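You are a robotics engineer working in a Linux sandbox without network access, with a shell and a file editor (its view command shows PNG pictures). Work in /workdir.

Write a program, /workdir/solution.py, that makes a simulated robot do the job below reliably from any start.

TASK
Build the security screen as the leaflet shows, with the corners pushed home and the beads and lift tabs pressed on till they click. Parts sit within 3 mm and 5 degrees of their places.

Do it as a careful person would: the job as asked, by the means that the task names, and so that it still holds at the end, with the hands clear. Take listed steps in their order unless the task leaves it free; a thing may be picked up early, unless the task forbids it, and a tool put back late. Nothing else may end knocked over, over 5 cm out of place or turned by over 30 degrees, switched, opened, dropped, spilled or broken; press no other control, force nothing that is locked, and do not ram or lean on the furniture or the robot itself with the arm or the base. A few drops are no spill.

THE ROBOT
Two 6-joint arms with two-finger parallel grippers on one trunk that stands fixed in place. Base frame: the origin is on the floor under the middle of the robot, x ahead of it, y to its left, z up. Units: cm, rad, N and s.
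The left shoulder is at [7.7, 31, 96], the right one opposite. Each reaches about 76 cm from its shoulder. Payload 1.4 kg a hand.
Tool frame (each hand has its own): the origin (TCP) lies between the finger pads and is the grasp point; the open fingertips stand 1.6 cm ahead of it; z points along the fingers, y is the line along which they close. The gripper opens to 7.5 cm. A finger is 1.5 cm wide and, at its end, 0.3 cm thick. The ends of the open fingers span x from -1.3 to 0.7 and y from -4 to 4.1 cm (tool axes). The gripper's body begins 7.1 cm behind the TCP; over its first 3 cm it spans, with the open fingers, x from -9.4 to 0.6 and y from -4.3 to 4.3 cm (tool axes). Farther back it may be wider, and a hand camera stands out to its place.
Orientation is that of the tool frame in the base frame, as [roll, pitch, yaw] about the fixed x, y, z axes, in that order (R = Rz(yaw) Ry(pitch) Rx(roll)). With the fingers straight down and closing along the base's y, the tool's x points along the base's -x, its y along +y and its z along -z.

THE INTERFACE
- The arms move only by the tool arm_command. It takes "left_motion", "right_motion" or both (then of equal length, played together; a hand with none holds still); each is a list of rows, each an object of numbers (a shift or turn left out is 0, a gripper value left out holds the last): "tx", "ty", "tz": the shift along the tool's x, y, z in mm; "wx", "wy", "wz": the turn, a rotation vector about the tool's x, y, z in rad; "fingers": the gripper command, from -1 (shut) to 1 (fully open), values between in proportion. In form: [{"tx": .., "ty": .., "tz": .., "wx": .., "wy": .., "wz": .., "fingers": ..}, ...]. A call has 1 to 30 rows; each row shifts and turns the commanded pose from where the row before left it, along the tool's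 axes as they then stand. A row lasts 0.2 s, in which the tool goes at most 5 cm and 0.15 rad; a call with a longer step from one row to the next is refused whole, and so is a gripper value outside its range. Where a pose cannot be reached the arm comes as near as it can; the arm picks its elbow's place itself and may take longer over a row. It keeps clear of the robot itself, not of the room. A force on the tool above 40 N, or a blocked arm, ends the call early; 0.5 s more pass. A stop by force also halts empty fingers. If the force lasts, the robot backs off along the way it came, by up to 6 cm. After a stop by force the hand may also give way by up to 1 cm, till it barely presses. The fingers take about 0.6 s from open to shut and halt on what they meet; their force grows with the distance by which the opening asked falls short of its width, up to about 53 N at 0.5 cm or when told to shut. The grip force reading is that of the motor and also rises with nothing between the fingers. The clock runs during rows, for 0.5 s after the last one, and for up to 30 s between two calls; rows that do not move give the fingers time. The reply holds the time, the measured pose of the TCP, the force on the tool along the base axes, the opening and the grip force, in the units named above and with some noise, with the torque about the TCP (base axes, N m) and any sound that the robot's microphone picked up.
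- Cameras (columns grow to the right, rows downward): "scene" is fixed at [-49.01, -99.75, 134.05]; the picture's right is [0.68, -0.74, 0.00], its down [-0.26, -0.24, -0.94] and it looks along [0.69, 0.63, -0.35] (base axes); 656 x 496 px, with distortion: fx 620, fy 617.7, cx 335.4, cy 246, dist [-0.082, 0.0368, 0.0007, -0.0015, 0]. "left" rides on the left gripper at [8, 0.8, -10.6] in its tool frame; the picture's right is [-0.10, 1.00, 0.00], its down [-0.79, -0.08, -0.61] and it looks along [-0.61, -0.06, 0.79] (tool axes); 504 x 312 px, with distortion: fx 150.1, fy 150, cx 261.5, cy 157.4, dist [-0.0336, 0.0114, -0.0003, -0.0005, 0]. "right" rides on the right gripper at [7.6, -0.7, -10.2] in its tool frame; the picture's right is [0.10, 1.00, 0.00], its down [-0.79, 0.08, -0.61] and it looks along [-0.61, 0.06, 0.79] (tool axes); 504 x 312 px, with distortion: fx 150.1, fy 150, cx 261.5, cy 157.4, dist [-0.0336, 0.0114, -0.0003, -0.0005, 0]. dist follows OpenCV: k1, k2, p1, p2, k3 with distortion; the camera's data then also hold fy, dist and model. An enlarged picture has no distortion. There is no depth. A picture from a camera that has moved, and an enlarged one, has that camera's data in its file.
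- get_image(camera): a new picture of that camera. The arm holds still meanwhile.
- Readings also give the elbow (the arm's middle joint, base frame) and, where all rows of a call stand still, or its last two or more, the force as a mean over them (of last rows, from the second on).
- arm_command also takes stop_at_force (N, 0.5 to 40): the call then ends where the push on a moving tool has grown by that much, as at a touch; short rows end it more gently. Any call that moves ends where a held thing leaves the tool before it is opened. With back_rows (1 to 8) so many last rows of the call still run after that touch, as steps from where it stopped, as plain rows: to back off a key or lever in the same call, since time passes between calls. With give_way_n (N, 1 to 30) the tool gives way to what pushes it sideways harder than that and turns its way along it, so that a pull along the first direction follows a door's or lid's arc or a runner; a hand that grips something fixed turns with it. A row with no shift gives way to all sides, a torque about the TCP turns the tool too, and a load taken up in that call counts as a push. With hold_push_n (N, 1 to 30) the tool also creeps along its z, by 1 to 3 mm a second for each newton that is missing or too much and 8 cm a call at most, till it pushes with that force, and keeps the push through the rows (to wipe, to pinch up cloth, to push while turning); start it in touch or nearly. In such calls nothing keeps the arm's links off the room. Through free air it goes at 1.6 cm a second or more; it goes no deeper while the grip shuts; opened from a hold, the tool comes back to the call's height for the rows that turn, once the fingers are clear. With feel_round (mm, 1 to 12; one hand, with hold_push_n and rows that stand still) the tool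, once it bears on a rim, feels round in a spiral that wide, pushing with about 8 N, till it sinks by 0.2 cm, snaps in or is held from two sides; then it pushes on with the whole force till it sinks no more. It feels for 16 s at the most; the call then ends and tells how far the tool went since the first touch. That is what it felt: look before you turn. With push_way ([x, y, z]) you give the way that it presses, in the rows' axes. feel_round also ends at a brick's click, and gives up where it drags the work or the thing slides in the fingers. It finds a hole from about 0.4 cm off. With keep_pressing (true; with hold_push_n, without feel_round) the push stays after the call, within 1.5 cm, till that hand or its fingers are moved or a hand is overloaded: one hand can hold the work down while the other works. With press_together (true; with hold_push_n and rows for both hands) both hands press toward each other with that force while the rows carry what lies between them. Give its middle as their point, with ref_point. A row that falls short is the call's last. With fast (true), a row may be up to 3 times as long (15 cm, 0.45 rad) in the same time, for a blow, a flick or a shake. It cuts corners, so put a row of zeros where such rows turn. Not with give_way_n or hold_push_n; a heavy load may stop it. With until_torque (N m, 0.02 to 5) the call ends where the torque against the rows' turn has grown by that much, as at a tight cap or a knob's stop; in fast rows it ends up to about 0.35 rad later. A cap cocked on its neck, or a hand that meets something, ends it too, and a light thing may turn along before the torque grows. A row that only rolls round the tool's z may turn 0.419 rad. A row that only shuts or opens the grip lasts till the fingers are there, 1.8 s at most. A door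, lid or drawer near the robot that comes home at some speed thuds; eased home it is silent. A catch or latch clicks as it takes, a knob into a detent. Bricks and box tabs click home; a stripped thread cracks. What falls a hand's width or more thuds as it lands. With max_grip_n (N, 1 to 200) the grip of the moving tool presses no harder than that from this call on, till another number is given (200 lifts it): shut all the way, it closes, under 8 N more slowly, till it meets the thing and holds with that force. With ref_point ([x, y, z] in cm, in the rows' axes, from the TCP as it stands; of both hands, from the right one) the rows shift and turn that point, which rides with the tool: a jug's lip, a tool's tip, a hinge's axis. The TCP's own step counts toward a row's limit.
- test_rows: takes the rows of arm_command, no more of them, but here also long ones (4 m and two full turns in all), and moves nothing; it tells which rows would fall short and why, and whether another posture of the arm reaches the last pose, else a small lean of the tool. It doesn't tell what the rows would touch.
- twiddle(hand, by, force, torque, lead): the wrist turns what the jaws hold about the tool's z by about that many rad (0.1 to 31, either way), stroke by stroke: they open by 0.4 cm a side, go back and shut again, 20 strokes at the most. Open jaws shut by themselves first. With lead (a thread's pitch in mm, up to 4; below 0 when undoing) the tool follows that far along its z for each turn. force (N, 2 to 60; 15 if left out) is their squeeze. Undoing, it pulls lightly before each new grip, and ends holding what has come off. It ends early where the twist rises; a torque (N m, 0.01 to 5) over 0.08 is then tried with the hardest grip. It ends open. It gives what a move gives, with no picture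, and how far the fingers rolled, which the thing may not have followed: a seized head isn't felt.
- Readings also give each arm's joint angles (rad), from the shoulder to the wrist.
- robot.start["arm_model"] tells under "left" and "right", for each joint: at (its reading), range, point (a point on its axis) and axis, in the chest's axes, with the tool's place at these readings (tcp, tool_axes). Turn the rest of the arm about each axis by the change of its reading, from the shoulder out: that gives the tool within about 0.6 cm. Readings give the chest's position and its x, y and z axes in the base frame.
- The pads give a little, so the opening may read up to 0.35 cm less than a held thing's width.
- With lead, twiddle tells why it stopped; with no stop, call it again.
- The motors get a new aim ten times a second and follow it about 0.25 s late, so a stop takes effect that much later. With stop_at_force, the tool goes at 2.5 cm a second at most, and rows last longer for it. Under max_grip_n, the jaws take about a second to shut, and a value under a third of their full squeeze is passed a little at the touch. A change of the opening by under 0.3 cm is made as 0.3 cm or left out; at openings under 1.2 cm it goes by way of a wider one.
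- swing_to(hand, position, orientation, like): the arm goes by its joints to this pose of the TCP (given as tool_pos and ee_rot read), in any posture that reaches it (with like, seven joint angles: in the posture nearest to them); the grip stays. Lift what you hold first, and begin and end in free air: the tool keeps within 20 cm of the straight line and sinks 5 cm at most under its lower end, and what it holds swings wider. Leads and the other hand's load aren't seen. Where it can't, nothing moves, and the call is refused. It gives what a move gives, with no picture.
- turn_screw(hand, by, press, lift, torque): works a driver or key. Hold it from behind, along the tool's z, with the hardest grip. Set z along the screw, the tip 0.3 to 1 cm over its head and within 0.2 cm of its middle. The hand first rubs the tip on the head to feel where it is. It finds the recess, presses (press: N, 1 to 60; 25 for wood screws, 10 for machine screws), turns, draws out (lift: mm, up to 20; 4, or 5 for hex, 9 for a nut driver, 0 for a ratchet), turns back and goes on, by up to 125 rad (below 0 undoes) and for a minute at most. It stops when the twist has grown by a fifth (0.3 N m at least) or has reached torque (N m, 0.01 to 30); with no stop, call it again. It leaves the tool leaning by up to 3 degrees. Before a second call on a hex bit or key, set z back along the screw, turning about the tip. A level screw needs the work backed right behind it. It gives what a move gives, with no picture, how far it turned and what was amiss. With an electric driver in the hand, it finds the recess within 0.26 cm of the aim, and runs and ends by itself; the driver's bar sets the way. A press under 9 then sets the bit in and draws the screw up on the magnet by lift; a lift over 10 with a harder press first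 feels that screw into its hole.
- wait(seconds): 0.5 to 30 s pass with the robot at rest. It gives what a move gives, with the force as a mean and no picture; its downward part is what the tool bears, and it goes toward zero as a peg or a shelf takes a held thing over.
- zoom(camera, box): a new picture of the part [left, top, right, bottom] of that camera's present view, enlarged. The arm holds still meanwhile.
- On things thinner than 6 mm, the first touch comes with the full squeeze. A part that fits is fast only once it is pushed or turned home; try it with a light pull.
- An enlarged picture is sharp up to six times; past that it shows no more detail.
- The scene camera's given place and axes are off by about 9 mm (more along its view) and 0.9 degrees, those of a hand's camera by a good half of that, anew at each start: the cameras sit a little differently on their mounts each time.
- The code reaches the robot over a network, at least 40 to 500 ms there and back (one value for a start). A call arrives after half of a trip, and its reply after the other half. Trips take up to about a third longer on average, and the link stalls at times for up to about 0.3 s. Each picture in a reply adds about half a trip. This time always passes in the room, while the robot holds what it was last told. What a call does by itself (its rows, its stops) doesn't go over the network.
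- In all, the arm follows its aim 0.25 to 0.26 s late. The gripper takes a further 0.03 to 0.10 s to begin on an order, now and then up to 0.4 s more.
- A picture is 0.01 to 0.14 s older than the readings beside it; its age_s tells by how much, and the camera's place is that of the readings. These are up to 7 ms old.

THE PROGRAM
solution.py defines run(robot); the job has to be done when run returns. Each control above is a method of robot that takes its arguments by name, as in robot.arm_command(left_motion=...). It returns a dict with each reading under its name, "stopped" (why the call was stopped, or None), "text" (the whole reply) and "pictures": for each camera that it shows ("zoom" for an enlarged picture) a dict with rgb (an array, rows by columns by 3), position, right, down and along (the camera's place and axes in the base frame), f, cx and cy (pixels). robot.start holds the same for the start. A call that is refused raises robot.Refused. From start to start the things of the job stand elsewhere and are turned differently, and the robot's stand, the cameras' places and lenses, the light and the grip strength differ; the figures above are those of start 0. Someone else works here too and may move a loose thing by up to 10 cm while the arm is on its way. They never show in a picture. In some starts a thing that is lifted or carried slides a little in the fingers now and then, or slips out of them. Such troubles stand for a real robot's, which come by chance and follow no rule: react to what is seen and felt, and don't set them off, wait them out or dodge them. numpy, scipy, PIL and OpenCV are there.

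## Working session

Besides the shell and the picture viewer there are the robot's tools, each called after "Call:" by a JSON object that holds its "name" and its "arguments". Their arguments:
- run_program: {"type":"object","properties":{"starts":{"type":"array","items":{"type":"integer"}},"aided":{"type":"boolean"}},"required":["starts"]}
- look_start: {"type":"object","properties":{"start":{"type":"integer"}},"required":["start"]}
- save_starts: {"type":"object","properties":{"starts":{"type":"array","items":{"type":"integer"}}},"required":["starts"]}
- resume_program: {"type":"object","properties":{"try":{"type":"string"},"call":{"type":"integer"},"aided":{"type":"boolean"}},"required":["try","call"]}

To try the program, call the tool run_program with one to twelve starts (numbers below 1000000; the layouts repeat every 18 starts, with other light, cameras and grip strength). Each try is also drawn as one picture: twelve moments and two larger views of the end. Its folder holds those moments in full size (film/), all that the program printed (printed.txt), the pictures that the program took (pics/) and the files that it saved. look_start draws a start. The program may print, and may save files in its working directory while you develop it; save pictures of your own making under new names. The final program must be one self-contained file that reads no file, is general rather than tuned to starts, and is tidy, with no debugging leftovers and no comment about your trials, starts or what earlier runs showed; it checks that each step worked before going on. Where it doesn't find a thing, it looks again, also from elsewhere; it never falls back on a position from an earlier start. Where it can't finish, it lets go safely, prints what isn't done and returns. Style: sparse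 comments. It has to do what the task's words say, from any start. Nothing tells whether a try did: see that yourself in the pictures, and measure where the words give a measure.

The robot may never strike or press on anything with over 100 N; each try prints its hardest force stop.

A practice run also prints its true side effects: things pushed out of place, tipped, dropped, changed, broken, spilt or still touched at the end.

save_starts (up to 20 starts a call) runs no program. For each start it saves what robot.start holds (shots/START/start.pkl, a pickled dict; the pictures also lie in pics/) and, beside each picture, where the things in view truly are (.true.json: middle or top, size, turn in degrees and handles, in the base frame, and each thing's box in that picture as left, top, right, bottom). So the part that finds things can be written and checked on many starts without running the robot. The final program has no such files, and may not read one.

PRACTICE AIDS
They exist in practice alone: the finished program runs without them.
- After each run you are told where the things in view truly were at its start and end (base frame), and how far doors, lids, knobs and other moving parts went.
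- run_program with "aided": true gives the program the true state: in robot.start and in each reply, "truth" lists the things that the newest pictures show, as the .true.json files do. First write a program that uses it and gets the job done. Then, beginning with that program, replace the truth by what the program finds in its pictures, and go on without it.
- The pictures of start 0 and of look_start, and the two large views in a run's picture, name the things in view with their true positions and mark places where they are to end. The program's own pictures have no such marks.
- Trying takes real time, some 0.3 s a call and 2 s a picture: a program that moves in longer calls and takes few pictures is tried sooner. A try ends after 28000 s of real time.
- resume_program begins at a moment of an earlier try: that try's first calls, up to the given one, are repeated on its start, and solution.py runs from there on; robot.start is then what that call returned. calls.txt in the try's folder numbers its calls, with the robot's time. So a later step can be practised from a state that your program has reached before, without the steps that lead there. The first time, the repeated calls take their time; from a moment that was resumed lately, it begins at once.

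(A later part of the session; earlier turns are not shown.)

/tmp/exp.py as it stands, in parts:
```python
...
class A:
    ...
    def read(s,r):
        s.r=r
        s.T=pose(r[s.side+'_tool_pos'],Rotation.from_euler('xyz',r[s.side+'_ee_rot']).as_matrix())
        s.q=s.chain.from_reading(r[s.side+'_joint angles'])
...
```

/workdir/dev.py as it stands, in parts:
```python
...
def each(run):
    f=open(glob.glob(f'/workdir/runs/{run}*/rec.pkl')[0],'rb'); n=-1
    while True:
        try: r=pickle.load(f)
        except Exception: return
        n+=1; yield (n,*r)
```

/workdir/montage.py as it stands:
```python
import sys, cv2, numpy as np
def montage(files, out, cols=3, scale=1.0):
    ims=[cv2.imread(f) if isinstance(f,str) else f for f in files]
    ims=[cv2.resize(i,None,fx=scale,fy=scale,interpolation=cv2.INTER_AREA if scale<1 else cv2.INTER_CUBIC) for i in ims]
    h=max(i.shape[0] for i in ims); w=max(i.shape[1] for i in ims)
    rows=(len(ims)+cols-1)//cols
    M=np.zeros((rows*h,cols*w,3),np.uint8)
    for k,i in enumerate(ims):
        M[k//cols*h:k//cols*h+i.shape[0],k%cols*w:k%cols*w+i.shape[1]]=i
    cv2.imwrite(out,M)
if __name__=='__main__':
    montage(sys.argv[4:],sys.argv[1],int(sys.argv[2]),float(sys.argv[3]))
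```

```bash
cd /workdir && O=runs/027_start51/ov; python3 montage.py v/a.png 4 0.6 $O/1381_r_1.jpg $O/1390_r_0.jpg $O/1395_r_1.jpg $O/1403_id.jpg $O/1410_l_0.jpg $O/1410_l_1.jpg $O/1491_l_0.jpg $O/1491_l_1.jpg; python3 - <<'E'
exec(open('dev.py').read())
for n,name,k,r in each('027_start51'):
    if n in (1381,1390,1395,1402,1403,1410,1414,1415,1416,1424,1491,1660):
        t=r.get('truth')
        if isinstance(t,dict): t=t.get('things')
        print(n,name,r.get('left_tool_pos'),r.get('left_width'),r.get('left_ft_force'),r.get('left_grasp_force'),[ x for x in (t or []) if 'tab' in x['name']])
        if n==1415: print(k, r['text'][:600])
E
```

```text
1381 zoom None None None None [{'name': 'lift tab', 'centre': [31.9, -18.5, 74.8], 'size': [2.8, 1.6, 2.0], 'yaw': -110.0, 'tilt': 90, 'foot_top_z': [74.0, 75.6]}, {'name': 'lift tab', 'centre': [36.6, -46.9, 74.8], 'size': [2.8, 1.6, 2.0], 'yaw': -72.0, 'tilt': 90, 'foot_top_z': [74.0, 75.6]}]
1390 zoom None None None None [{'name': 'lift tab', 'centre': [31.8, -18.7, 74.8], 'size': [2.8, 1.6, 2.0], 'yaw': -110.0, 'tilt': 90, 'foot_top_z': [74.0, 75.6]}, {'name': 'lift tab', 'centre': [36.6, -46.9, 74.8], 'size': [2.8, 1.6, 2.0], 'yaw': -72.0, 'tilt': 90, 'foot_top_z': [74.0, 75.6]}]
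1395 zoom None None None None [{'name': 'lift tab', 'centre': [29.4, -4.5, 78.8], 'size': [2.8, 1.6, 2.0], 'yaw': -138.0, 'tilt': 29, 'foot_top_z': [77.5, 80.1]}, {'name': 'lift tab', 'centre': [36.6, -46.9, 74.8], 'size': [2.8, 1.6, 2.0], 'yaw': -72.0, 'tilt': 90, 'foot_top_z': [74.0, 75.6]}]
1402 zoom None None None None [{'name': 'lift tab', 'centre': [29.8, -4.9, 75.0], 'size': [2.8, 1.6, 2.0], 'yaw': -141.0, 'tilt': 0, 'foot_top_z': [74.0, 76.0]}, {'name': 'lift tab', 'centre': [36.6, -46.9, 74.8], 'size': [2.8, 1.6, 2.0], 'yaw': -72.0, 'tilt': 90, 'foot_top_z': [74.0, 75.6]}]
1403 zoom None None None None [{'name': 'lift tab', 'centre': [29.8, -4.9, 75.0], 'size': [2.8, 1.6, 2.0], 'yaw': -141.0, 'tilt': 0, 'foot_top_z': [74.0, 76.0]}, {'name': 'lift tab', 'centre': [36.6, -46.9, 74.8], 'size': [2.8, 1.6, 2.0], 'yaw': -72.0, 'tilt': 90, 'foot_top_z': [74.0, 75.6]}]
1410 zoom None None None None [{'name': 'lift tab', 'centre': [29.8, -4.9, 75.0], 'size': [2.8, 1.6, 2.0], 'yaw': -141.0, 'tilt': 0, 'foot_top_z': [74.0, 76.0]}, {'name': 'lift tab', 'centre': [36.6, -46.9, 74.8], 'size': [2.8, 1.6, 2.0], 'yaw': -72.0, 'tilt': 90, 'foot_top_z': [74.0, 75.6]}]
1414 arm_command [29.68, -4.67, 76.65] 1.77 [0.8, -0.1, -0.3] 0.1 [{'name': 'lift tab', 'centre': [29.7, -4.8, 75.0], 'size': [2.8, 1.6, 2.0], 'yaw': -141.0, 'tilt': 0, 'foot_top_z': [74.0, 76.0]}, {'name': 'lift tab', 'centre': [36.6, -46.9, 74.8], 'size': [2.8, 1.6, 2.0], 'yaw': -72.0, 'tilt': 90, 'foot_top_z': [74.0, 75.6]}]
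1415 arm_command [30.06, -5.21, 77.57] 0.29 [-0.8, 1.3, 2.3] 59.0 [{'name': 'lift tab', 'centre': [30.2, -5.5, 75.6], 'size': [2.8, 1.6, 2.0], 'yaw': -141.0, 'tilt': 2, 'foot_top_z': [74.5, 76.6]}, {'name': 'lift tab', 'centre': [36.6, -46.9, 74.8], 'size': [2.8, 1.6, 2.0], 'yaw': -72.0, 'tilt': 90, 'foot_top_z': [74.0, 75.6]}]
{'left_motion': [{'tx': 0.0, 'ty': 0.0, 'tz': 0.0, 'wx': 0.0, 'wy': 0.0, 'wz': 0.0, 'fingers': -1.0}], 'max_grip_n': 200} time_s: 1317.0
left_tool_pos: [30.06, -5.21, 77.57]
left_ee_rot: [3.129, 0.007, 0.686]
left_ft_force: [-0.8, 1.3, 2.3]
left_mean force: [-2.76, 5.08, 3.46]
left_torque: [-0.02, -0.08, -0.02]
left_width: 0.29
left_grasp_force: 59.0
left_joint angles: [1.072, 0.806, 0.0, 1.529, 0.792, 1.566, -1.386]
left_elbow: [16.12, 11.49, 114.3]
right_tool_pos: [15.85, -51.78, 100.79]
right_ee_rot: [-3.11, 0.239, 1.985]
right_ft_force: [-0.4, 0.8, -0.3]
right_mean force: [1.0, -0.9, 1.35]
right_torque: [-0.01, 0.05, -0.02]
right_width: 7.49
right_grasp_force: 0.2
right_joint angles: [-1.126, -0.171, 0.0, 1.8
1416 arm_command [29.86, -4.73, 80.34] 0.29 [1.6, -2.4, -2.0] 59.6 [{'name': 'lift tab', 'centre': [29.9, -5.0, 78.3], 'size': [2.8, 1.6, 2.0], 'yaw': -141.0, 'tilt': 2, 'foot_top_z': [77.2, 79.3]}, {'name': 'lift tab', 'centre': [36.6, -46.9, 74.8], 'size': [2.8, 1.6, 2.0], 'yaw': -72.0, 'tilt': 90, 'foot_top_z': [74.0, 75.6]}]
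1424 zoom None None None None [{'name': 'lift tab', 'centre': [30.3, -5.4, 75.4], 'size': [2.8, 1.6, 2.0], 'yaw': -107.0, 'tilt': 90, 'foot_top_z': [74.0, 76.8]}, {'name': 'lift tab', 'centre': [36.6, -46.9, 74.8], 'size': [2.8, 1.6, 2.0], 'yaw': -72.0, 'tilt': 90, 'foot_top_z': [74.0, 75.6]}]
1491 zoom None None None None [{'name': 'lift tab', 'centre': [30.3, -5.4, 75.4], 'size': [2.8, 1.6, 2.0], 'yaw': -107.0, 'tilt': 90, 'foot_top_z': [74.0, 76.8]}, {'name': 'lift tab', 'centre': [36.6, -46.9, 74.8], 'size': [2.8, 1.6, 2.0], 'yaw': -72.0, 'tilt': 90, 'foot_top_z': [74.0, 75.6]}]
1660 arm_command [31.12, -6.17, 81.87] 1.87 [-4.4, 5.7, -0.5] 0.0 [{'name': 'lift tab', 'centre': [30.3, -5.3, 75.4], 'size': [2.8, 1.6, 2.0], 'yaw': -115.0, 'tilt': 90, 'foot_top_z': [74.0, 76.8]}, {'name': 'lift tab', 'centre': [36.6, -46.9, 74.8], 'size': [2.8, 1.6, 2.0], 'yaw': -72.0, 'tilt': 90, 'foot_top_z': [74.0, 75.6]}]
```

```bash
cd /workdir && cat src/c_shapes.py src/h_grips.py src/j_find.py
```

```text
# ---------------------------------------------------------------- shapes (cm)

class Solid:
    """A convex piece: its corners, face planes and sharp edges."""

    def __init__(self, points, sharp=True):
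        points = np.array(points, float)
        hull = ConvexHull(points)
        self.points = points[hull.vertices]
        self.planes = np.unique(hull.equations.round(6) + 0.0, axis=0)
        on = np.abs(self.points @ self.planes[:, :3].T + self.planes[:, 3]) < 1e-4
        pairs = itertools.combinations(range(len(self.points)), 2) if sharp else ()
        self.edges = [self.points[[i, j]] for i, j in pairs if (on[i] & on[j]).sum() > 1]

    def gap(self, points):
        return (points @ self.planes[:, :3].T + self.planes[:, 3]).max(-1)

    def entry(self, eye, rays, grow=0.0):
        """How far along each ray it enters the piece; inf for a miss."""
        rate = rays @ self.planes[:, :3].T + 1e-12
        at = (grow - self.planes[:, :3] @ eye - self.planes[:, 3]) / rate
        near = np.where(rate < 0, at, 0).max(1)
        far = np.where(rate > 0, at, np.inf).min(1)
        return np.where(near < far, near, np.inf)


class Shape:
    """A union of convex pieces, with the creases of its surface as straight segments."""

    def __init__(self, *solids):
        self.solids = solids
        self.points = np.vstack([s.points for s in solids])
        self.middle = (self.points.min(0) + self.points.max(0)) / 2
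        edges = []
        turn = (np.arange(24) + 0.5) * PI / 12
        for a, b in (edge for s in solids for edge in s.edges):
            n = max(2, int(round(norm(b - a) / 0.05)))
            across = np.linalg.svd((b - a)[None])[2][1:]
            ring = 0.01 * np.c_[np.cos(turn), np.sin(turn)] @ across
            along = a + (b - a) * ((np.arange(n) + 0.5) / n)[:, None]
            filled = (self.gap(along[:, None] + ring) < 0).mean(1)
            for run in ndimage.find_objects(ndimage.label((abs(filled - 0.5) > 0.05) & (filled < 0.95))[0]):
                ends = a + (b - a) * np.array([[run[0].start], [run[0].stop]]) / n
                if not any(norm(ends.mean(0) - e.mean(0)) < 0.02 for e in edges):
                    edges.append(ends)
        self.edges = np.array(edges).reshape(-1, 2, 3)
        dots = np.vstack([self.points] + [np.linspace(a, b, int(norm(b - a)) + 2) for s in solids for a, b in s.edges])
        self.dots = dots[np.unique(np.floor(dots / 0.7), axis=0, return_index=True)[1]]

    def gap(self, points):
        return np.min([s.gap(points) for s in self.solids], axis=0)


def box(xs, ys, zs, sharp=True):
    return Solid(list(itertools.product(xs, ys, zs)), sharp)


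def plate(xs, ys, height):
    """A low box, whose lower edges are lost in its shadow."""
    solid = box(xs, ys, (0, height))
    solid.edges = [edge for edge in solid.edges if edge[:, 2].min() > 0]
    return solid


def peg(x, y, radius, low, high):
    ring = [(x + radius * np.cos(a), y + radius * np.sin(a)) for a in np.arange(8) * PI / 4]
    return Solid([(*p, z) for p in ring for z in (low, high)], sharp=False)


LONG, SHORT, TUBE, HEIGHT, FLANGE, LEDGE = 21.6, 14.6, 2.0, 1.4, 1.2, 0.25
SHOULDER, TANG, STUD = 2.2, 2.2, 6.0


def rail_shape(length, studs=()):
    """Origin under the tube's middle, x along it, the flange towards +y."""
    xs = (-length / 2, length / 2)
    walls = [box(xs, ys, (0, HEIGHT)) for ys in ((-1, -0.82), (0.82, 1))]
    walls += [box(xs, (-1, 1), zs) for zs in ((0, 0.18), (HEIGHT - 0.18, HEIGHT))]
    core = box((xs[0] + 2.4, xs[1] - 2.4), (-1, 1), (0, HEIGHT), False)
    return Shape(*walls, core, plate(xs, (1, 1 + FLANGE), LEDGE), *[peg(x, 0, 0.25, HEIGHT, 1.9) for x in studs])


def corner_shape():
    """Origin under the crossing of the tubes' axes, tangs along +x and +y."""
    tang = [(x, y * (0.78 - cut), 0.7 + z * (0.48 - cut)) for y in (-1, 1) for z in (-1, 1)
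            for x, cut in ((SHOULDER, 0), (SHOULDER + TANG - 0.2, 0), (SHOULDER + TANG, 0.18))]
    return Shape(box((-1, SHOULDER), (-1, 1), (0, HEIGHT)), box((-1, 1), (1, SHOULDER), (0, HEIGHT)),
                 plate((1, SHOULDER), (1, SHOULDER), LEDGE), Solid(tang), Solid(np.array(tang)[:, [1, 0, 2]]))


def bead_shape(length):
    section = [(a * y, 0.6 + b * z) for y, z in ((0.55, 0.5), (0.45, 0.6)) for a in (-1, 1) for b in (-1, 1)]
    return Shape(Solid([(x, *p) for x in (-length / 2, length / 2) for p in section]))


def tab_shape():
    """Origin at the mouth of the hole for the stud, the fin up and along x."""
    xs, ys = (-1.4, 1.4), (-0.8, 0.8)
    foot = [box(*sides, (0, 0.6)) for s in (-1, 1) for sides in (((0.29 * s, 1.4 * s), ys), (xs, (0.29 * s, 0.8 * s)))]
    return Shape(*foot, box(xs, ys, (0.6, 1.0)), box(xs, (-0.17, 0.17), (1.0, 2.0)))


SHAPES = {
    "studded rail": rail_shape(LONG, (-STUD, STUD)),
    "top rail": rail_shape(LONG),
    "short rail": rail_shape(SHORT),
    "corner": corner_shape(),
    "short bead": bead_shape(16.8),
    "black bead": bead_shape(21.4),
    "brown bead": bead_shape(21.4),
    "tab": tab_shape(),
    "fence": Shape(plate((-9.5, 9.5), (-1.1, 1.1), 0.4), *[peg(x, 0, 0.35, 0.4, 0.6) for x in (-7.5, 0, 7.5)]),
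    "stand": Shape(box((-7, 7), (-2.8, 2.8), (0, 3.2))),
    "leaflet": Shape(Solid([(x, y, z) for y in (-21, 21) for x, z in ((0, 0), (9.65, 26.5), (19.3, 0))])),
    "mesh": Shape(box((-11.85, 11.85), (-8.35, 8.35), (0, 0.2))),
    "laid mesh": Shape(box((-12, 12), (-8.5, 8.5), (0, 0.2), False)),
}


def finger_shape(side, spare=0.0):
    """In tool axes, with the pad at y = 0."""
    levels = [(TIP + spare, 0.0, 0.27, -0.57), (-1.1, 0.02, 0.75, -2.85), (-4.7, 0.3, 2.23, -5.9), (-7.1, 0.3, 2.25, -9.5)]
    return Shape(*[Solid([(x, side * y, z) for z, inner, outer, back in pair for y in (inner - spare, outer + spare)
                          for x in (0.57 + spare, back - spare)], sharp=not spare) for pair in zip(levels, levels[1:])])


TIP = 1.6
FINGERS = {side: finger_shape(side) for side in (-1, 1)}
FINGER_COVERS = {side: finger_shape(side, 0.1) for side in (-1, 1)}
PALM = Shape(box((-9.8, 1.0), (-5, 5), (-9.6, -6.9), False), box((-7.8, -1), (-3.4, 3.4), (-27, -9), False))
CAMERA_BOOM = Shape(box((-1, 11), (-2.5, 2.5), (-14, -9.5), False))



# ---------------------------------------------------------------- grips

X_AXIS, Y_AXIS = np.eye(3)[:2]
RAILS = ("studded rail", "top rail", "short rail")
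BEADS = ("short bead", "black bead", "brown bead")
LOOSE = RAILS + BEADS + ("corner", "tab")
FIXTURES = ("fence", "stand", "leaflet")
TILTS = np.array([-25, -15, -7, 0, 7, 14, 21, 28, 35, 41]) * DEG
HOOKS = [(0, tilt) for tilt in TILTS[3:9]] + list(itertools.product((-1, 1), np.array([32, 40, 47, 53]) * DEG))
HOVER = 3.5
CLEAR = 0.2


class Grip:
    """A tool pose, relative to a body, at which the jaws close on it."""

    def __init__(self, rel, width, cost):
        self.rel, self.width, self.cost = rel, width, cost
        self.opening = width + 1.4


def tips_at(point, rotation, height):
    """The tool pose that has the fingertips round that point, their lowest corner at that height."""
    ends = np.array([(x, y, TIP) for x in (-0.57, 0.57) for y in (-0.27, 0.27)]) @ rotation.T
    position = point - rotation @ (0, 0, TIP - 0.4)
    position[2] = TOP + height - ends[:, 2].min()
    return pose(position, rotation)


def grips_at(body, middle, axis, width, height, cost=0.0, tilts=TILTS):
    """Grips that close along an axis of a lying body."""
    across, back = body.T[:3, :3] @ axis, inv(body.T)
    headings = np.arctan2(across[1], across[0]) + np.array([-PI / 2, PI / 2])
    return [Grip(back @ tips_at(apply(body.T, middle), facing(heading, tilt), height), width, cost + 2 * tilt ** 2)
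            for heading in headings for tilt in tilts]


def corner_grips(corner, axis):
    """Between the end of the tang along that axis and the face behind it."""
    return grips_at(corner, 1.7 * axis, axis, 5.4, 0.2)


def rail_grips(rail, place, cost=0.0):
    return [grip for height, extra in ((LEDGE + 0.17, 0), (0.65, 1.5))
            for grip in grips_at(rail, (place, 0, 0), Y_AXIS, TUBE, height, cost + extra)]


def all_grips(body):
    if body.name == "corner":
        return (corner_grips(body, X_AXIS) + grips_at(body, (3.3, 0, 0), Y_AXIS, 1.56, 0.2, 3)
                + corner_grips(body, Y_AXIS) + grips_at(body, (0, 3.3, 0), X_AXIS, 1.56, 0.2, 3))
    if body.name == "tab":
        return grips_at(body, (0, 0, 0.6), X_AXIS, 2.8, 0.25)
    grips = []
    for place in (body.shape.points[:, 0].max() - 1.3) * np.array([0, -0.3, 0.3, -0.65, 0.65, -1, 1]):
        cost = 0.04 * place ** 2
        grips += rail_grips(body, place, cost) if body.name in RAILS else grips_at(body, (place, 0, 0), Y_AXIS, 1.1, 0.25, cost)
    return grips


# ---------------------------------------------------------------- finding things

KIT = {"studded rail": 1, "top rail": 1, "short rail": 2, "corner": 4, "short bead": 2, "black bead": 1,
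       "brown bead": 1, "tab": 2, "fence": 1, "stand": 1, "mesh": 1}
CELL, PLAN = 0.25, (272, 576)
CELLS = grid((16, 84, CELL), (-72, 72, CELL), TOP + 1).reshape(*PLAN, 3)
# Each paint's tone against the table's, how thin a patch of it may be (cells), and what it may be part of.
PATCHES = [((0, 0, 0), 0, ()),
           ((0.82, 0.21, 0.13), 4, ("top rail", "short rail")),
           ((0.25, 0.17, 0.19), 4, ("corner",)),
           ((0.3, 0.46, -0.16), 3, ("fence", "stand", "brown bead")),
           ((-0.48, 0.16, 0.16), 3, ("short bead", "black bead")),
           ((-0.03, -0.2, 0.6), 3, ("tab",))]
SHADOW = (-0.62, 0.06, -0.01)
TAB_LIES = [np.eye(4), pose((0, 1, 0.8), rot((PI / 2, 0, 0)))]
LONGER = {"short rail": [("top rail", -3.5), ("top rail", 3.5)], "short bead": [("black bead", -2.3), ("black bead", 2.3)]}
IN_STAND = pose((0, 0.1, 8.95), rot((PI / 2, 0, 0)))
# From where the left hand looks the table over: position, heading, tilt. The right hand mirrors them.
LOOKOUTS = [((30, 30, 96), 0, 0), ((38, 45, 96), 0.9, 0.1), ((52, 40, 99), 0.5, 0.55), ((47, 30, 96.5), 0, 0.25),
            ((45, 32, 96), -1.5, 0.1), ((48, 12, 99), -0.2, 0.5), ((38, 8, 96), -0.9, 0.1), ((30, 15, 96), -0.3, -0.05)]


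def at_level(eye, points, level):
    """Where the lines of sight through those points cross that level."""
    return eye + (points - eye) * ((level - eye[2]) / (points[..., 2:] - eye[2]))


class Chart:
    """A picture redrawn as a plan of the table, with each cell's tone against that of the table round it."""

    def __init__(self, picture, camera, screens):
        self.camera, self.local = camera, apply(inv(camera), CELLS)
        pixels = picture.pixels(self.local)
        seen = (self.local[..., 2] > 3) & picture.shows(pixels, 1) & (unit(camera[:3, 3] - CELLS)[..., 2] > 0.55)
        seen[seen] = trace(camera, picture.rays(pixels[seen]), screens)[0] > self.local[seen, 2]
        tones = picture.tones(picture.sample(pixels))
        green = seen & (tones[..., 1] < -0.1) & (tones[..., 2] > -0.45)
        table = np.median(tones[green], axis=0) if green.any() else NOMINAL[TABLE]
        for lightness in (0, 3, 3):
            weight = (seen * np.exp(-norm((tones - table) * [lightness, 12, 10]) ** 2) + 1e-6)[::4, ::4, None]
            means = cv2.GaussianBlur(np.dstack([tones[::4, ::4] * weight, weight]), (0, 0), 3)
            table = cv2.resize(means[..., :3] / means[..., 3:], PLAN[::-1])
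        self.seen, self.tones = seen, tones - table

    def patches(self, known, shadows):
        """Each new patch of one paint: what it may be, its cells in camera axes, and whether all of it is in view."""
        tones = [tone for tone, _, _ in PATCHES] + [SHADOW] * shadows
        kinds = np.argmin([norm((self.tones - tone) * [0.35, 1, 1]) for tone in tones], axis=0)
        kinds *= self.seen
        kinds[kinds > 0] *= trace(self.camera, (self.local / self.local[..., 2:])[kinds > 0], known, 0.15)[1] < 0
        rim = ndimage.binary_dilation(~self.seen)
        for kind, (_, thin, names) in enumerate(PATCHES[1:], 1):
            labels = ndimage.label(ndimage.binary_opening(kinds == kind, np.ones((thin, thin))))[0]
            for label, part in enumerate(ndimage.find_objects(labels), 1):
                cells = labels[part] == label
                if 2.5 < cells.sum() * CELL ** 2 < 150:
                    yield names, self.local[part][cells], not rim[part][cells].any()

    def leaflet(self):
        """The pose that best puts paper inside the leaflet's lower edge and corners, and table outside them."""
        paper = np.where(self.seen, np.clip((self.tones[..., 1] - 0.13) * 15, -1, 1), 0)
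        inner = np.vstack([grid((1, 2), (-20, 21, 2)), grid((0.5, 3, 0.25), (-20, 21, 40))])
        outer = np.vstack([grid((-2, -1), (-20, 21, 2)), grid((0, 2.5, 0.25), (-23.5, 24, 47))])
        places, best = grid((55, 80), (-30, 31), TOP), (0.5, None)
        for yaw in np.arange(-0.3, 0.31, 0.04):
            dots = places[:, None] + np.vstack([inner, outer]) @ rot(yaw * UP).T
            index = ((dots - CELLS[0, 0])[..., :2] / CELL).astype(int).clip(0, np.array(PLAN) - 1)
            scores = (paper[index[..., 0], index[..., 1]] * np.repeat([1, -1], len(inner))).mean(1)
            if scores.max() > best[0]:
                best = scores.max(), pose(places[scores.argmax()], rot(yaw * UP))
        return best[1]


def guesses(names, patch, eye):
    """The ways in which the named things could lie so as to be seen as that patch."""
    found = []
    for name in names:
        for lie in TAB_LIES if name == "tab" else [np.eye(4)]:
            dots = apply(lie, SHAPES[name].dots)
            height = min(dots[:, 2].max(), HEIGHT + 2 * (name == "stand")) - 0.2
            cells = at_level(eye, patch[::3], TOP + height)[:, :2]
            centre = cells.mean(0)
            yaw = np.arctan2(*np.linalg.svd(cells - centre, full_matrices=False)[2][0, ::-1])
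            face = grid((-11, 11.1, 0.4), (-2.8, 4.5, 0.4))
            face = face[SHAPES[name].gap(apply(inv(lie), [face + 0.1 * UP, face + 0.8 * UP])).min(0) < 0]
            for side in (-1, 0, 1) if name == "stand" else (0,):
                shown = face[face[:, 1] * side >= 0]
                poses = [flat(*centre, yaw + turn, TOP) @ pose(-shown.mean(0) * [1, 1, 0]) for turn in np.arange(24) * PI / 12]
                gaps = [cdist(apply(T, shown)[:, :2], cells) for T in poses]
                misses = np.array([np.sqrt(np.mean(gap.min(0) ** 2) + np.mean(gap.min(1) ** 2)) for gap in gaps])
                best = (misses <= np.roll(misses, 1)) & (misses <= np.roll(misses, -1)) | (name == "tab")
                step, end = (3, 24) if name == "tab" else (1, 24 if name in RAILS + ("corner",) else 12)
                found += [(misses[i], name, poses[i] @ lie) for i in range(0, end, step) if best[i]]
    least = min(miss for miss, _, _ in found)
    found = [(name, T) for miss, name, T in found if miss < min(least + 0.2, 0.75)]
    return found + [(longer, T @ pose(end * X_AXIS)) for name, T in found for longer, end in LONGER.get(name, ())]


def shading(picture, camera, pixels, bodies, screens):
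    """How uneven in tone the faces of the bodies and the table are, and what share of the first is not table."""
    rays = picture.rays(pixels)
    depth, first = trace(camera, rays, bodies + screens)
    tones, own = picture.tones(picture.rgb[pixels[:, 1], pixels[:, 0]]) * [1, 1.5, 1.5], first == 0
    if own.sum() < 20 or (first < 0).sum() < 20:
        return 1, 0
    hits = apply(inv(bodies[0].T) @ camera, rays[own] * (depth[own, None] - 0.02))
    faces = np.where(first < 0, 6, 7)
    faces[own] = bodies[0].shape.gap(hits[:, None] + 0.01 * np.vstack([np.eye(3), -np.eye(3)])).argmax(1)
    spread = sum(norm(tones[faces == face] - np.median(tones[faces == face], axis=0)).sum() for face in set(faces))
    return spread / len(pixels), (norm((tones[own] - np.median(tones[first < 0], axis=0)) * [0.4, 1, 1]) > 0.17).mean()


Trial = namedtuple("Trial", "merit score filled body world")


class Finder(Handler):
    def missing(self):
        return [name for name, count in KIT.items() if len(self.world.named(name)) < count]

    def survey(self):
        """Looks the table over from above everything that may stand on it."""
        for hand in self.world.hands:
            self.world.calibrate_camera(hand)
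            self.park(hand)
        for hand in self.world.hands:
            for (x, y, z), heading, tilt in LOOKOUTS:
                self.travel(hand, pose((x, y * hand.out, z), facing(heading * hand.out, tilt)))
                for body in self.world.bodies:
                    self.world.doubt([body], 0.15, 0.01)
                self.scan(hand)
            self.park(hand)

    def find_missing(self):
        """Follows up the leads on what is missing, and then searches the whole table."""
        world, visits = self.world, []
        while wanted := {PAINT[name] for name in self.missing()}:
            if len(visits) == 30:
                raise Failed("the %s can't be found" % self.missing()[0])
            leads = np.reshape([spot for paint, spot in world.leads if paint in wanted], (-1, 3))
            if world.named("fence"):
                leads = leads[self.on_table(leads)]
            spots = np.vstack([leads, grid((36, 61, 24), (-45, 46, 30), TOP)])
            promise = (cdist(spots, leads) < 6) @ (0.97 ** np.arange(len(leads))[::-1]) + 0.1
            spot = spots[np.argmax(promise * 0.25 ** sum(norm(spots - visited) < 8 for visited, _ in visits))]
            eyes = [eye for visited, eye in visits if norm(spot - visited) < 8]
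            hand = world.left if spot[1] > (0, -20, 20)[len(eyes) % 3] else world.right
            self.vantage(hand, np.vstack([leads[norm(leads - spot) < 10], around(spot, 12)]), eyes)
            self.scan(hand, len(eyes) % 2 == 0)
            visits.append((spot, hand.camera[:3, 3]))
        world.leads = []

    def scan(self, hand, shadows=False):
        """Looks for things that are not known yet, with or without telling shadows from black things."""
        world = self.world
        self.inspect(hand, [])
        wide = world.pictures[0]
        chart = Chart(wide, hand.camera, world.screens(hand) + [ROBOT] + world.named("mesh", "leaflet"))
        if not world.named("leaflet") and (T := chart.leaflet()) is not None:
            self.identify(hand, wide, [("leaflet", T)])
        for names, local, whole in chart.patches(world.bodies, shadows):
            patch, eye = apply(hand.camera, local), hand.camera[:3, 3]
            wanted = {name.replace("studded", "top") for name in self.missing()} & set(names)
            if not wanted or (trace(hand.camera, local / local[:, 2:], world.bodies, 0.5)[1] < 0).mean() < 0.6:
                continue
            count = len(world.bodies)
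            if whole and (world.named("stand") or "short bead" not in names) and (options := guesses(names, patch, eye)):
                self.identify(hand, world.shoot(hand, np.vstack([patch, around(patch.mean(0), 6)]), 4), options)
            world.leads += [(paint, patch.mean(0)) for paint in {PAINT[name] for name in wanted}]
            for body in world.bodies[count:]:
                world.leads = [lead for lead in world.leads if body.shape.gap(apply(inv(body.T), lead[1])) > 2]

    def identify(self, hand, picture, options):
        """Fits each option to the picture, and takes the best in if the picture leaves no doubt about it."""
        world, trials, before, wanted = self.world, [], self.world.saved(), self.missing() + ["leaflet"]
        screens = world.bodies + world.screens(hand)
        corners = picture.pixels(np.vstack([apply(inv(hand.camera) @ T, SHAPES[name].points) for name, T in options]))
        region = cv2.fillConvexPoly(np.zeros(picture.rgb.shape[:2], np.uint8), cv2.convexHull(corners.astype(np.int32)), 1)
        pixels = np.argwhere(cv2.dilate(region, np.ones((15, 15))))[:, ::-1]
        pixels = self.random.permutation(pixels)[:2500]
        for name, T in options:
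            bodies = [Body(name, T)] + [Body("mesh", T @ IN_STAND)] * (name == "stand")
            world.spot(hand, bodies, 0.3 + 0.6 * (name in FIXTURES), 0.2 if name in ("corner", "tab") else 0.02)
            if bodies[1:]:
                world.doubt(bodies[1:], 0.2, 0.02, lying=False)
            world.fit(hand, [picture], bodies, screens)
            score, _, evidence = world.agreement(hand, [picture], bodies)
            blotch, filled = shading(picture, hand.camera, pixels, bodies, screens)
            trials.append(Trial(score * evidence / blotch ** 3, score, filled, bodies[0], world.saved()))
            world.restore(before)
        best = max(trials, key=lambda trial: trial.merit)
        body = best.body
        rival = max([t.merit for t in trials if cdist(t.body.points, body.points).min(1).max() > 0.5], default=0)
        world.restore(best.world)
        if body.name == "top rail":
            studs = self.studs(hand, picture, body)
            body.name = "studded rail" if studs > 0.2 else "top rail" if studs < 0.08 else None
            body.shape = SHAPES[body.name or "top rail"]
        score, filled = (0.28, 0.95) if body.name == "leaflet" else (0.55, 0.8)
        if not (best.score > score and best.filled > filled and best.merit > 1.6 * rival and body.name in wanted):
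            world.restore(before)

    def studs(self, hand, picture, rail):
        """How much more the top of a long rail is spotted where the studs would be than elsewhere."""
        spots = grid((-9, 10, 3), (0, 1), HEIGHT + 0.1)[:, None] + grid((-0.6, 0.61, 0.1), (-0.4, 0.41, 0.1))
        light = picture.tones(picture.sample(picture.pixels(apply(inv(hand.camera) @ rail.T, spots))))[..., 0]
        spotted = np.ptp(light.reshape(7, 13, 9), axis=1).max(1)
        return spotted[[1, 5]].mean() - np.median(spotted)
```

View /workdir/v/a.png

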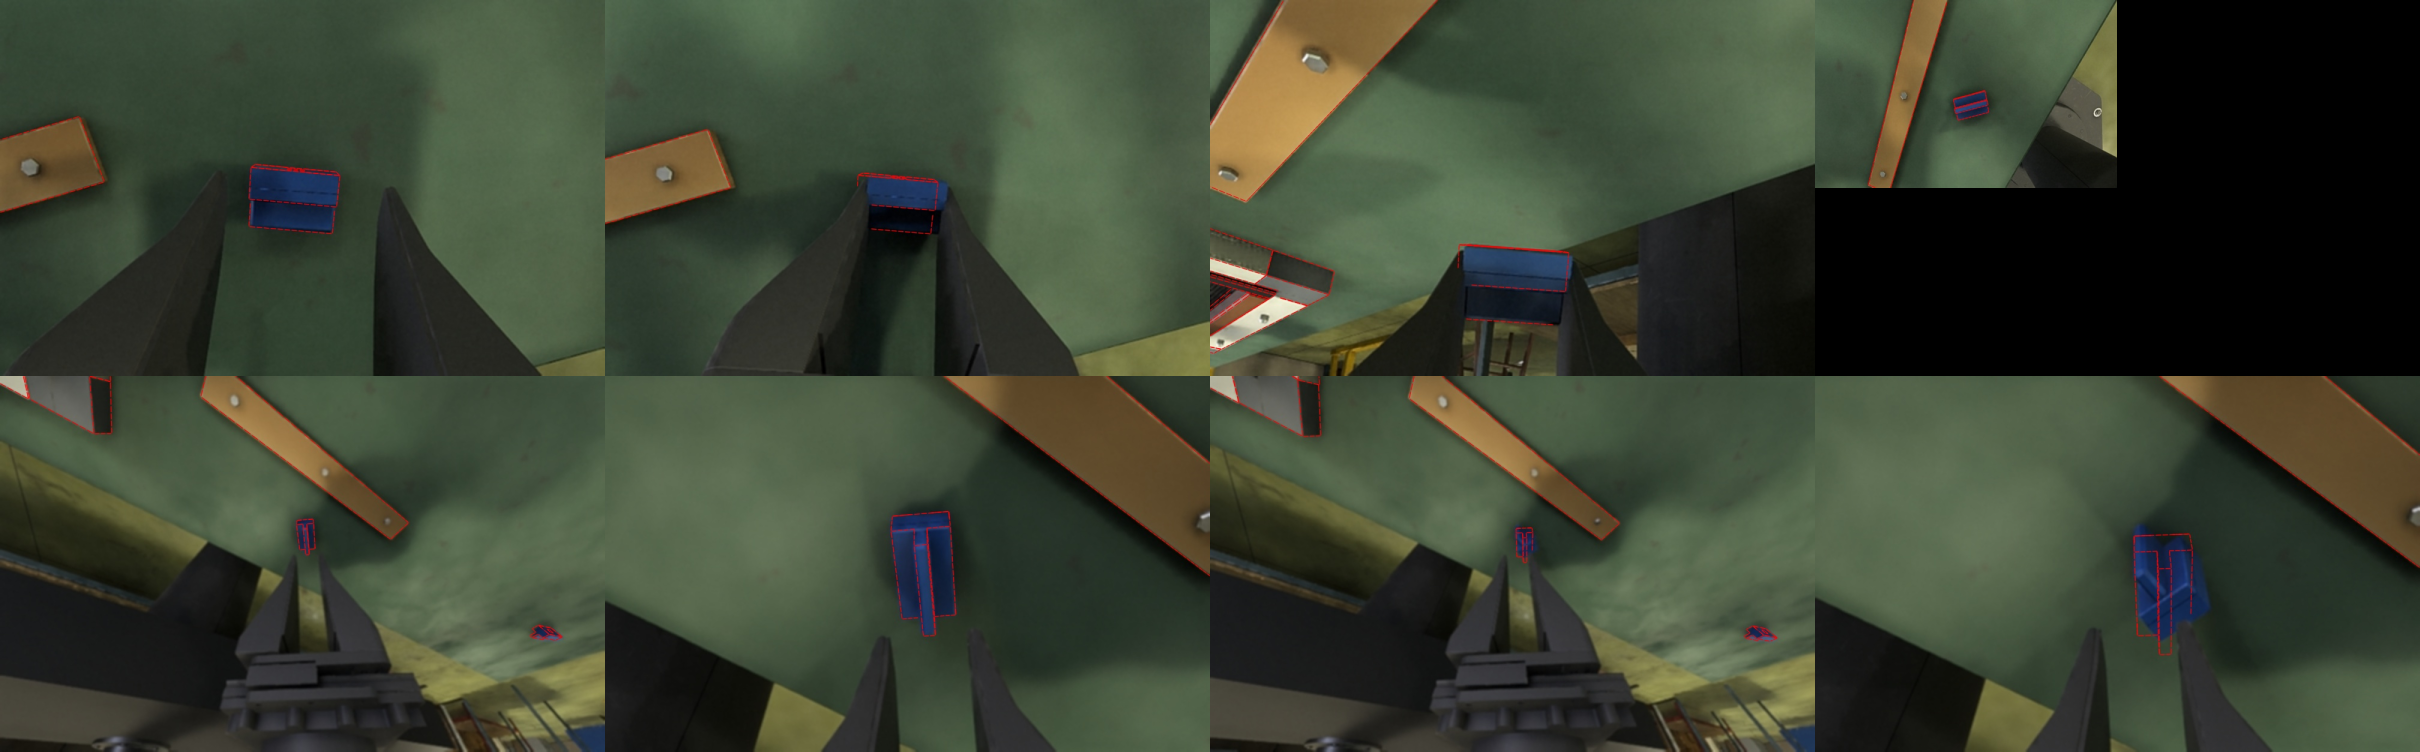

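```bash
cd /workdir && ls runs | wc -l; grep -h "FAILED" runs/0{2,1}*/log.txt | sed -E 's/^\[[0-9 ]+\] FAILED [0-9]* ?//' | sort | uniq -c | sort -rn | head -30; grep -l "slipped\|is not where" runs/*/log.txt; tools/lg 027_start53 1215 1495 "STEP|truth short cl|hover|touch|press |settle|pick" 140 | head -120
```

```text
54
     18 the right camera gets no view
     12 the short rail could not be gripped where it lay
     12 the corner is not where it was
      8 the short rail can't be gripped where it lies
      8 the fingers met something at the top rail
      8 the corner can't be gripped where it lies
      7 the fingers met something at the tab
      6 the studded rail is not where it was
      6 no grip brings the short bead to its place
      5 the top rail can't be gripped where it lies
      4 the short rail is not where it was
      4 the left arm was stopped
      4 the fingers met something at the studded rail
      3 the right arm was stopped
      3 the left bead does not click
      3 the fingers met something at the corner
      2 the top rail is not where it was
      2 the mesh does not drop into the frame
      2 the fingertips don't reach the place to press
      2 the fingers met something at the short rail
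      2 the corner met something on its way down
      1 the top rail does not slide home
      1 the top does not go on
      1 the studded rail met something on its way down
      1 the studded rail could not be gripped where it lay
      1 the short rail met something on its way down
      1 the right tab does not click
      1 the mesh met something on its way down
      1 the mesh is not where it was
      1 the fingers missed the tab
runs/013_start4/log.txt
runs/015_start4/log.txt
runs/016_start4/log.txt
runs/017_start4/log.txt
runs/018_start4/log.txt
runs/019_start4/log.txt
runs/020_start4/log.txt
runs/021_start4/log.txt
runs/022_start4/log.txt
runs/023_start4/log.txt
runs/025_start40/log.txt
runs/026_start46/log.txt
runs/027_start49/log.txt
[1215 1126] === STEP 13 fit_bead ('left bead',) cpu 77
[1215 1126] pick left <short bead [48.4 -12.5]> grip(w1.1 c0.6 at [-1. 0. 2.3] tilt 28)
[1223 1142] settle [0.01 -0.16 0.17 -0.22 -0.33 -0.23] push [0.04 -0.64 -0.89]
[1224 1143] settle [-0.07 -0.04 0.05 -0.1 -0.01 0.1 ] push [-0.13 -0.3 -0.88]
[1232 1152] hover left bead [0,-1.60,2.10] 0.30
[1233 1154] settle [0.1 -0.01 0.07 0.32 -0.33 0.02] push [1.63 0.22 -3.16]
[1236 1154] hover left bead [0,0.05,1.90] 0.15
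[1239 1158] settle [-0. -0. -0.01 -0.24 0.24 -0.1 ] push [-0.47 0.48 1.62]
[1242 1158] hover left bead [0,0.05,1.45] 0.06
[1247 1163] settle [-0.07 0.02 -0.07 -0.08 0.24 0.16] push [-0.17 -0.28 1.1 ]
[1252 1165] settle [-0.04 -0. 0. -0.07 -0.15 -0.03] push [0.61 -0.2 -1.29]
[1257 1170] settle [0.36 0.07 0.1 0.2 -0.51 -0.17] push [-0.82 -0.16 -1.64]
[1259 1173] touch left [39.22 37.63 75.75]
[1266 1180] settle [0.06 -0.05 0.25 -0.03 0.04 -0. ] push [0.18 0.62 -6.13]
[1267 1180] press 3.0 off [0.05 0. 0.46 -0.01 0.02 -0. ] push [0.06 0.47 -5.59] w 0.37
[1268 1181] press 8.0 off [0.06 -0.02 0.46 -0.1 -0.17 -0.12] push [-0.05 0.46 -9.51] w 0.37
[1269 1182] press 12.0 off [0.05 -0.02 0.45 -0.19 -0.21 -0.01] push [-0.08 0.52 -12.96] w 0.37
[1270 1183] press 16.0 off [0.07 -0.04 0.45 -0.04 -0.45 -0.12] push [-0.16 0.5 -16.36] w 0.37
[1271 1184] press 20.0 off [0.06 0.01 0.45 0.09 -0.36 -0.12] push [-0.26 0.39 -19.62] w 0.37
[1272 1184] press 24.0 off [-0.01 0.07 0.43 -0.01 -0.27 -0.06] push [-0.28 0.34 -23.01] w 0.37
[1273 1185] press 28.0 off [-0.14 -0.04 0.38 0.13 -0.29 -0.06] push [-0.41 0.26 -25.73] w 0.37
[1274 1187] press 0.5 off [-0.02 0.05 0.53 0.18 -0.63 -0.05] push [-0.14 -0. -1.14] w 0.37
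[1275 1188] touch left [45.22 37.66 75.75]
[1282 1195] settle [-0.01 -0.02 0.53 0.03 0.08 -0.08] push [0.31 0.26 -6.01]
[1283 1196] press 3.0 off [-0.02 0.02 0.75 -0.08 0.32 0.2 ] push [0.26 0.06 -5.6 ] w 0.37
[1284 1197] press 8.0 off [0.01 -0.08 0.76 -0.05 0.17 -0.03] push [0.34 0.09 -10.03] w 0.37
[1285 1198] press 12.0 off [-0.03 0.03 0.77 -0.08 -0.04 0.2 ] push [0.3 0.02 -13.39] w 0.37
[1286 1199] press 16.0 off [0.01 -0.13 0.74 -0. 0.08 0.03] push [0.32 0.12 -16.89] w 0.37
[1287 1200] press 20.0 off [0.03 -0.08 0.76 0.03 -0.23 0.03] push [0.28 0.08 -20.34] w 0.37
[1288 1200] press 24.0 off [0.04 -0. 0.79 0.04 -0.11 -0.03] push [0.22 0.04 -24.08] w 0.37
[1289 1201] press 28.0 off [-0.06 0.04 0.75 0.05 0.08 0.2 ] push [0.24 0. -27.34] w 0.37
[1290 1203] press 0.5 off [-0.05 0.07 0.84 0.1 -0.21 0.09] push [-0.15 -0.04 -0.78] w 0.37
[1291 1204] touch left [33.22 37.6 75.75]
[1298 1211] settle [0.13 -0.01 0.03 0.02 -0.13 0.02] push [-0.1 0.26 -1.12]
[1299 1212] press 3.0 off [0.1 0.03 0.14 -0.03 -0.13 0.13] push [-0.22 0.35 -4.13] w 0.37
[1300 1213] press 8.0 off [0.12 -0.06 0.14 0.14 -0.54 -0.09] push [-0.34 0.31 -8.02] w 0.37
[1301 1214] press 12.0 off [0.13 -0.07 0.15 0.11 -0.67 -0.09] push [-0.49 0.25 -11.08] w 0.37
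[1302 1214] press 16.0 off [0.12 -0.08 0.17 0.07 -0.62 -0.09] push [-0.62 0.28 -14.32] w 0.37
[1303 1215] press 20.0 off [0.09 0.02 0.13 -0.03 -0.58 0.13] push [-0.68 0.22 -17.46] w 0.37
[1304 1216] press 24.0 off [0.1 0.04 0.14 0.1 -0.58 0.14] push [-0.69 0.22 -20.99] w 0.37
[1305 1217] press 28.0 off [0.06 0.04 0.13 -0.12 -0.27 0.02] push [-0.67 0.25 -24.23] w 0.37
[1306 1219] press 0.5 off [0.05 0.03 0.22 -0.03 -0.41 0.02] push [-0.08 0.06 -0.79] w 0.37
[1307 1220] pick left <short bead [39.2 37.6]> grip(w1.1 c0.1 at [0.5 -0. 2.6] tilt 7)
[1313 1224] settle [0.07 0.03 -0.04 0.05 -0.09 0.12] push [0.05 -0.03 -0.66]
[1315 1226] settle [0.01 -0.01 0.03 0.09 0.05 -0.16] push [0.12 -0.06 -1.16]
[1323 1232] hover left bead [0,-1.60,2.10] 0.30
[1324 1234] settle [0.05 -0.04 -0.09 0.01 -0.04 0.01] push [0.18 -0.02 -1.18]
[1327 1234] hover left bead [0,0.05,1.90] 0.15
[1332 1239] settle [-0.21 -0.06 -0.09 0.15 0.2 -0.22] push [0.01 0.08 0.59]
[1335 1239] hover left bead [0,0.05,1.45] 0.06
[1340 1244] settle [0.19 -0.08 0.14 -0.1 -0.2 -0.07] push [0.29 0.17 -1.69]
[1351 1252] settle [-0.1 -0.06 -0.04 -0.18 0.16 -0.05] push [-0.14 0.22 1.23]
[1356 1256] settle [0.01 -0.01 -0.07 0.23 -0.2 -0.05] push [-0.15 -0.01 0.9 ]
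[1358 1258] touch left [39.3 37.6 75.75]
[1365 1265] settle [-0.04 -0. 0.25 0.05 0.16 -0.12] push [0.39 0.3 -5.13]
[1366 1266] press 3.0 off [-0.04 -0.06 0.45 0.07 0.15 -0.12] push [0.38 0.08 -4.97] w 0.23
[1367 1267] press 8.0 off [-0.04 -0.02 0.4 -0.01 -0.11 -0. ] push [0.35 0.12 -9.26] w 0.23
[1368 1268] press 12.0 off [-0.05 -0. 0.41 0.01 -0.02 -0. ] push [0.37 0.1 -12.58] w 0.23
[1369 1268] press 16.0 off [-0.06 0.08 0.42 -0.03 -0.1 0.11] push [0.4 0.05 -15.97] w 0.23
[1370 1269] press 20.0 off [-0.06 0.13 0.4 -0.01 -0. 0.11] push [0.4 -0.02 -19.24] w 0.23
[1371 1270] press 24.0 off [-0.02 -0.06 0.46 0.07 -0.02 -0. ] push [0.4 0.01 -22.82] w 0.23
[1372 1271] press 28.0 off [-0.01 -0.04 0.46 0.09 -0.05 -0. ] push [0.41 -0.02 -26.21] w 0.23
[1373 1273] press 0.5 off [-0.07 0.01 0.49 0.12 -0.12 0.06] push [-0.05 -0.09 -0.38] w 0.23
[1374 1274] touch left [45.3 37.62 75.75]
[1381 1281] settle [0.03 0. 0.52 0.05 -0.24 -0.02] push [-0.04 0.22 -6.47]
[1382 1282] press 3.0 off [0.03 -0.02 0.76 0.17 -0.15 -0.01] push [-0.45 -0.08 -5.35] w 0.23
[1383 1283] press 8.0 off [0.07 -0.04 0.73 0.36 0.04 -0.02] push [-0.38 -0.25 -9.68] w 0.23
[1384 1283] press 12.0 off [0.06 0.04 0.7 0.25 0.27 -0.02] push [-0.12 -0.33 -13.42] w 0.23
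[1385 1284] press 16.0 off [0.08 -0.02 0.73 0.16 0.35 -0.03] push [0.07 -0.37 -16.84] w 0.23
[1386 1285] press 20.0 off [0.06 0. 0.74 0.31 0.1 -0.02] push [0.14 -0.44 -20.57] w 0.23
[1387 1286] press 24.0 off [0.04 0.1 0.76 0.21 0.16 0.03] push [0.17 -0.49 -24.24] w 0.23
[1388 1287] press 28.0 off [-0.1 0.08 0.65 0.21 0.41 -0.03] push [0.17 -0.56 -27.31] w 0.23
[1389 1289] press 0.5 off [-0.22 0. 0.88 0.19 0.38 -0.14] push [0.03 0.1 -1.39] w 0.23
[1390 1290] touch left [33.3 37.58 75.75]
[1397 1296] settle [-0.04 -0.01 -0.02 -0.12 0.2 0.02] push [-0.05 0.03 -2.19]
[1398 1297] press 3.0 off [-0.01 0.01 0.14 -0.21 0.08 0.02] push [0.03 0.08 -3.6 ] w 0.23
[1399 1298] press 8.0 off [0.02 -0.04 0.12 -0.18 -0.04 -0.09] push [0.02 0.09 -7.7 ] w 0.23
[1400 1299] press 12.0 off [0. 0.02 0.11 -0.28 -0.05 0.02] push [0.04 0.16 -11.29] w 0.23
[1401 1300] press 16.0 off [0.04 -0.09 0.1 -0.14 -0.06 -0.15] push [0.07 0.24 -14.33] w 0.23
[1402 1300] press 20.0 off [-0.03 0.04 0.1 -0.24 -0.06 0.02] push [0.13 0.24 -17.81] w 0.23
[1403 1301] press 24.0 off [0.02 -0.05 0.12 -0.22 -0.07 -0.09] push [0.12 0.29 -21.05] w 0.23
[1404 1302] press 28.0 off [-0.05 -0.08 0.11 -0.2 -0.03 -0.21] push [0.14 0.33 -24.24] w 0.23
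[1405 1304] press 0.5 off [0.01 -0.1 0.18 0.07 -0.08 -0.15] push [-0.04 -0.14 -0.99] w 0.23
[1406 1305] pick left <short bead [39.3 37.6]> grip(w1.1 c0.1 at [0.5 -0. 2.6] tilt 7)
[1411 1309] settle [-0.07 -0.04 -0.1 -0.15 0.12 0.02] push [0.2 0.01 -1.77]
[1413 1311] settle [-0.03 0. 0.06 -0.04 0.04 0.04] push [0.34 0.24 -2.4 ]
[1421 1316] hover left bead [0,-1.60,2.10] 0.30
[1422 1318] settle [0.08 0.1 -0.09 0.2 -0.04 -0.29] push [0.29 -0.2 -0.93]
[1425 1318] hover left bead [0,0.05,1.90] 0.15
[1428 1322] settle [0.11 -0.05 0.04 0.03 -0.22 -0.08] push [0.2 0.33 0.55]
[1431 1322] hover left bead [0,0.05,1.45] 0.06
[1436 1327] settle [-0.04 -0.01 -0.11 -0. -0.06 0.02] push [0.14 0.36 0.92]
[1439 1327] settle [-0.01 -0.02 -0.02 0.16 -0.01 0.21] push [0.14 0.36 0.92]
[1442 1331] settle [-0.04 0.03 0. 0.14 0.06 0.09] push [0.17 0.09 -0.77]
[1444 1333] touch left [39.31 37.57 75.75]
[1451 1339] settle [-0.02 -0.05 0.22 0.19 0.19 -0.23] push [0.07 0.64 -5.35]
[1452 1340] press 3.0 off [-0. 0.06 0.44 0.03 0.22 0.12] push [0.12 0.43 -5.26] w 0.23
[1453 1341] press 8.0 off [-0.03 0.08 0.41 0.06 0.2 0.12] push [0.18 0.41 -9.36] w 0.23
[1454 1342] press 12.0 off [-0.02 -0. 0.41 -0.14 0.11 -0. ] push [0.27 0.4 -12.77] w 0.23
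[1455 1343] press 16.0 off [-0.03 0.02 0.45 0.01 -0.19 0. ] push [0.18 0.4 -16.27] w 0.23
[1456 1343] press 20.0 off [0.01 -0.02 0.43 0.03 -0.22 -0.11] push [0.08 0.34 -19.47] w 0.23
[1457 1344] press 24.0 off [0.01 -0.02 0.43 0.06 -0.25 -0.12] push [0.09 0.31 -22.81] w 0.23
[1458 1345] press 28.0 off [0.01 -0.08 0.43 -0.05 -0.16 -0.23] push [0.11 0.31 -26.46] w 0.23
[1459 1347] press 0.5 off [-0.06 -0. 0.46 -0.02 -0.05 -0.23] push [0.14 -0.05 -0.71] w 0.23
[1460 1348] touch left [45.31 37.6 75.75]
[1466 1354] settle [0.05 0.04 0.57 0.03 -0.13 0.05] push [0.2 0.28 -5. ]
[1467 1355] press 3.0 off [0.07 -0. 0.77 0.05 -0.27 -0.06] push [-0.21 0.12 -5.88] w 0.23
[1468 1356] press 8.0 off [0.08 -0.06 0.76 0.01 -0.22 -0.06] push [-0.24 0.1 -9.97] w 0.23
[1469 1357] press 12.0 off [0.1 -0.1 0.77 -0.03 -0.2 -0.18] push [-0.23 0.17 -13.45] w 0.23
[1470 1357] press 16.0 off [0.07 0.03 0.78 -0. -0.3 0.05] push [-0.22 0.15 -17.02] w 0.23
[1471 1358] press 20.0 off [0.06 0.07 0.77 -0.1 -0.23 0.22] push [-0.24 0.19 -20.61] w 0.23
[1472 1359] press 24.0 off [-0.09 -0. 0.7 -0.1 -0.04 0.05] push [-0.31 0.18 -23.91] w 0.23
[1473 1360] press 28.0 off [-0.08 -0.09 0.7 -0.07 -0.03 -0.07] push [-0.3 0.15 -27.2 ] w 0.23
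[1474 1362] press 0.5 off [0.02 0.1 0.85 0.03 -0.19 0.05] push [0.03 -0.09 -1.16] w 0.23
[1475 1363] touch left [33.31 37.54 75.75]
[1482 1370] settle [0.03 0.04 -0.01 -0.23 -0.05 0.04] push [0.3 0.36 -1.65]
[1483 1371] press 3.0 off [0.03 0.03 0.12 -0.09 -0.33 0.05] push [0.15 0.44 -3.49] w 0.23
[1484 1372] press 8.0 off [0.06 -0.09 0.07 -0.18 -0.35 -0.18] push [0.1 0.48 -7.8 ] w 0.23
[1485 1372] press 12.0 off [0.04 -0.04 0.09 -0.04 -0.35 -0.07] push [0.07 0.47 -10.94] w 0.23
[1486 1373] press 16.0 off [0.03 0. 0.1 -0.14 -0.36 -0.01] push [0.08 0.44 -14.25] w 0.23
```

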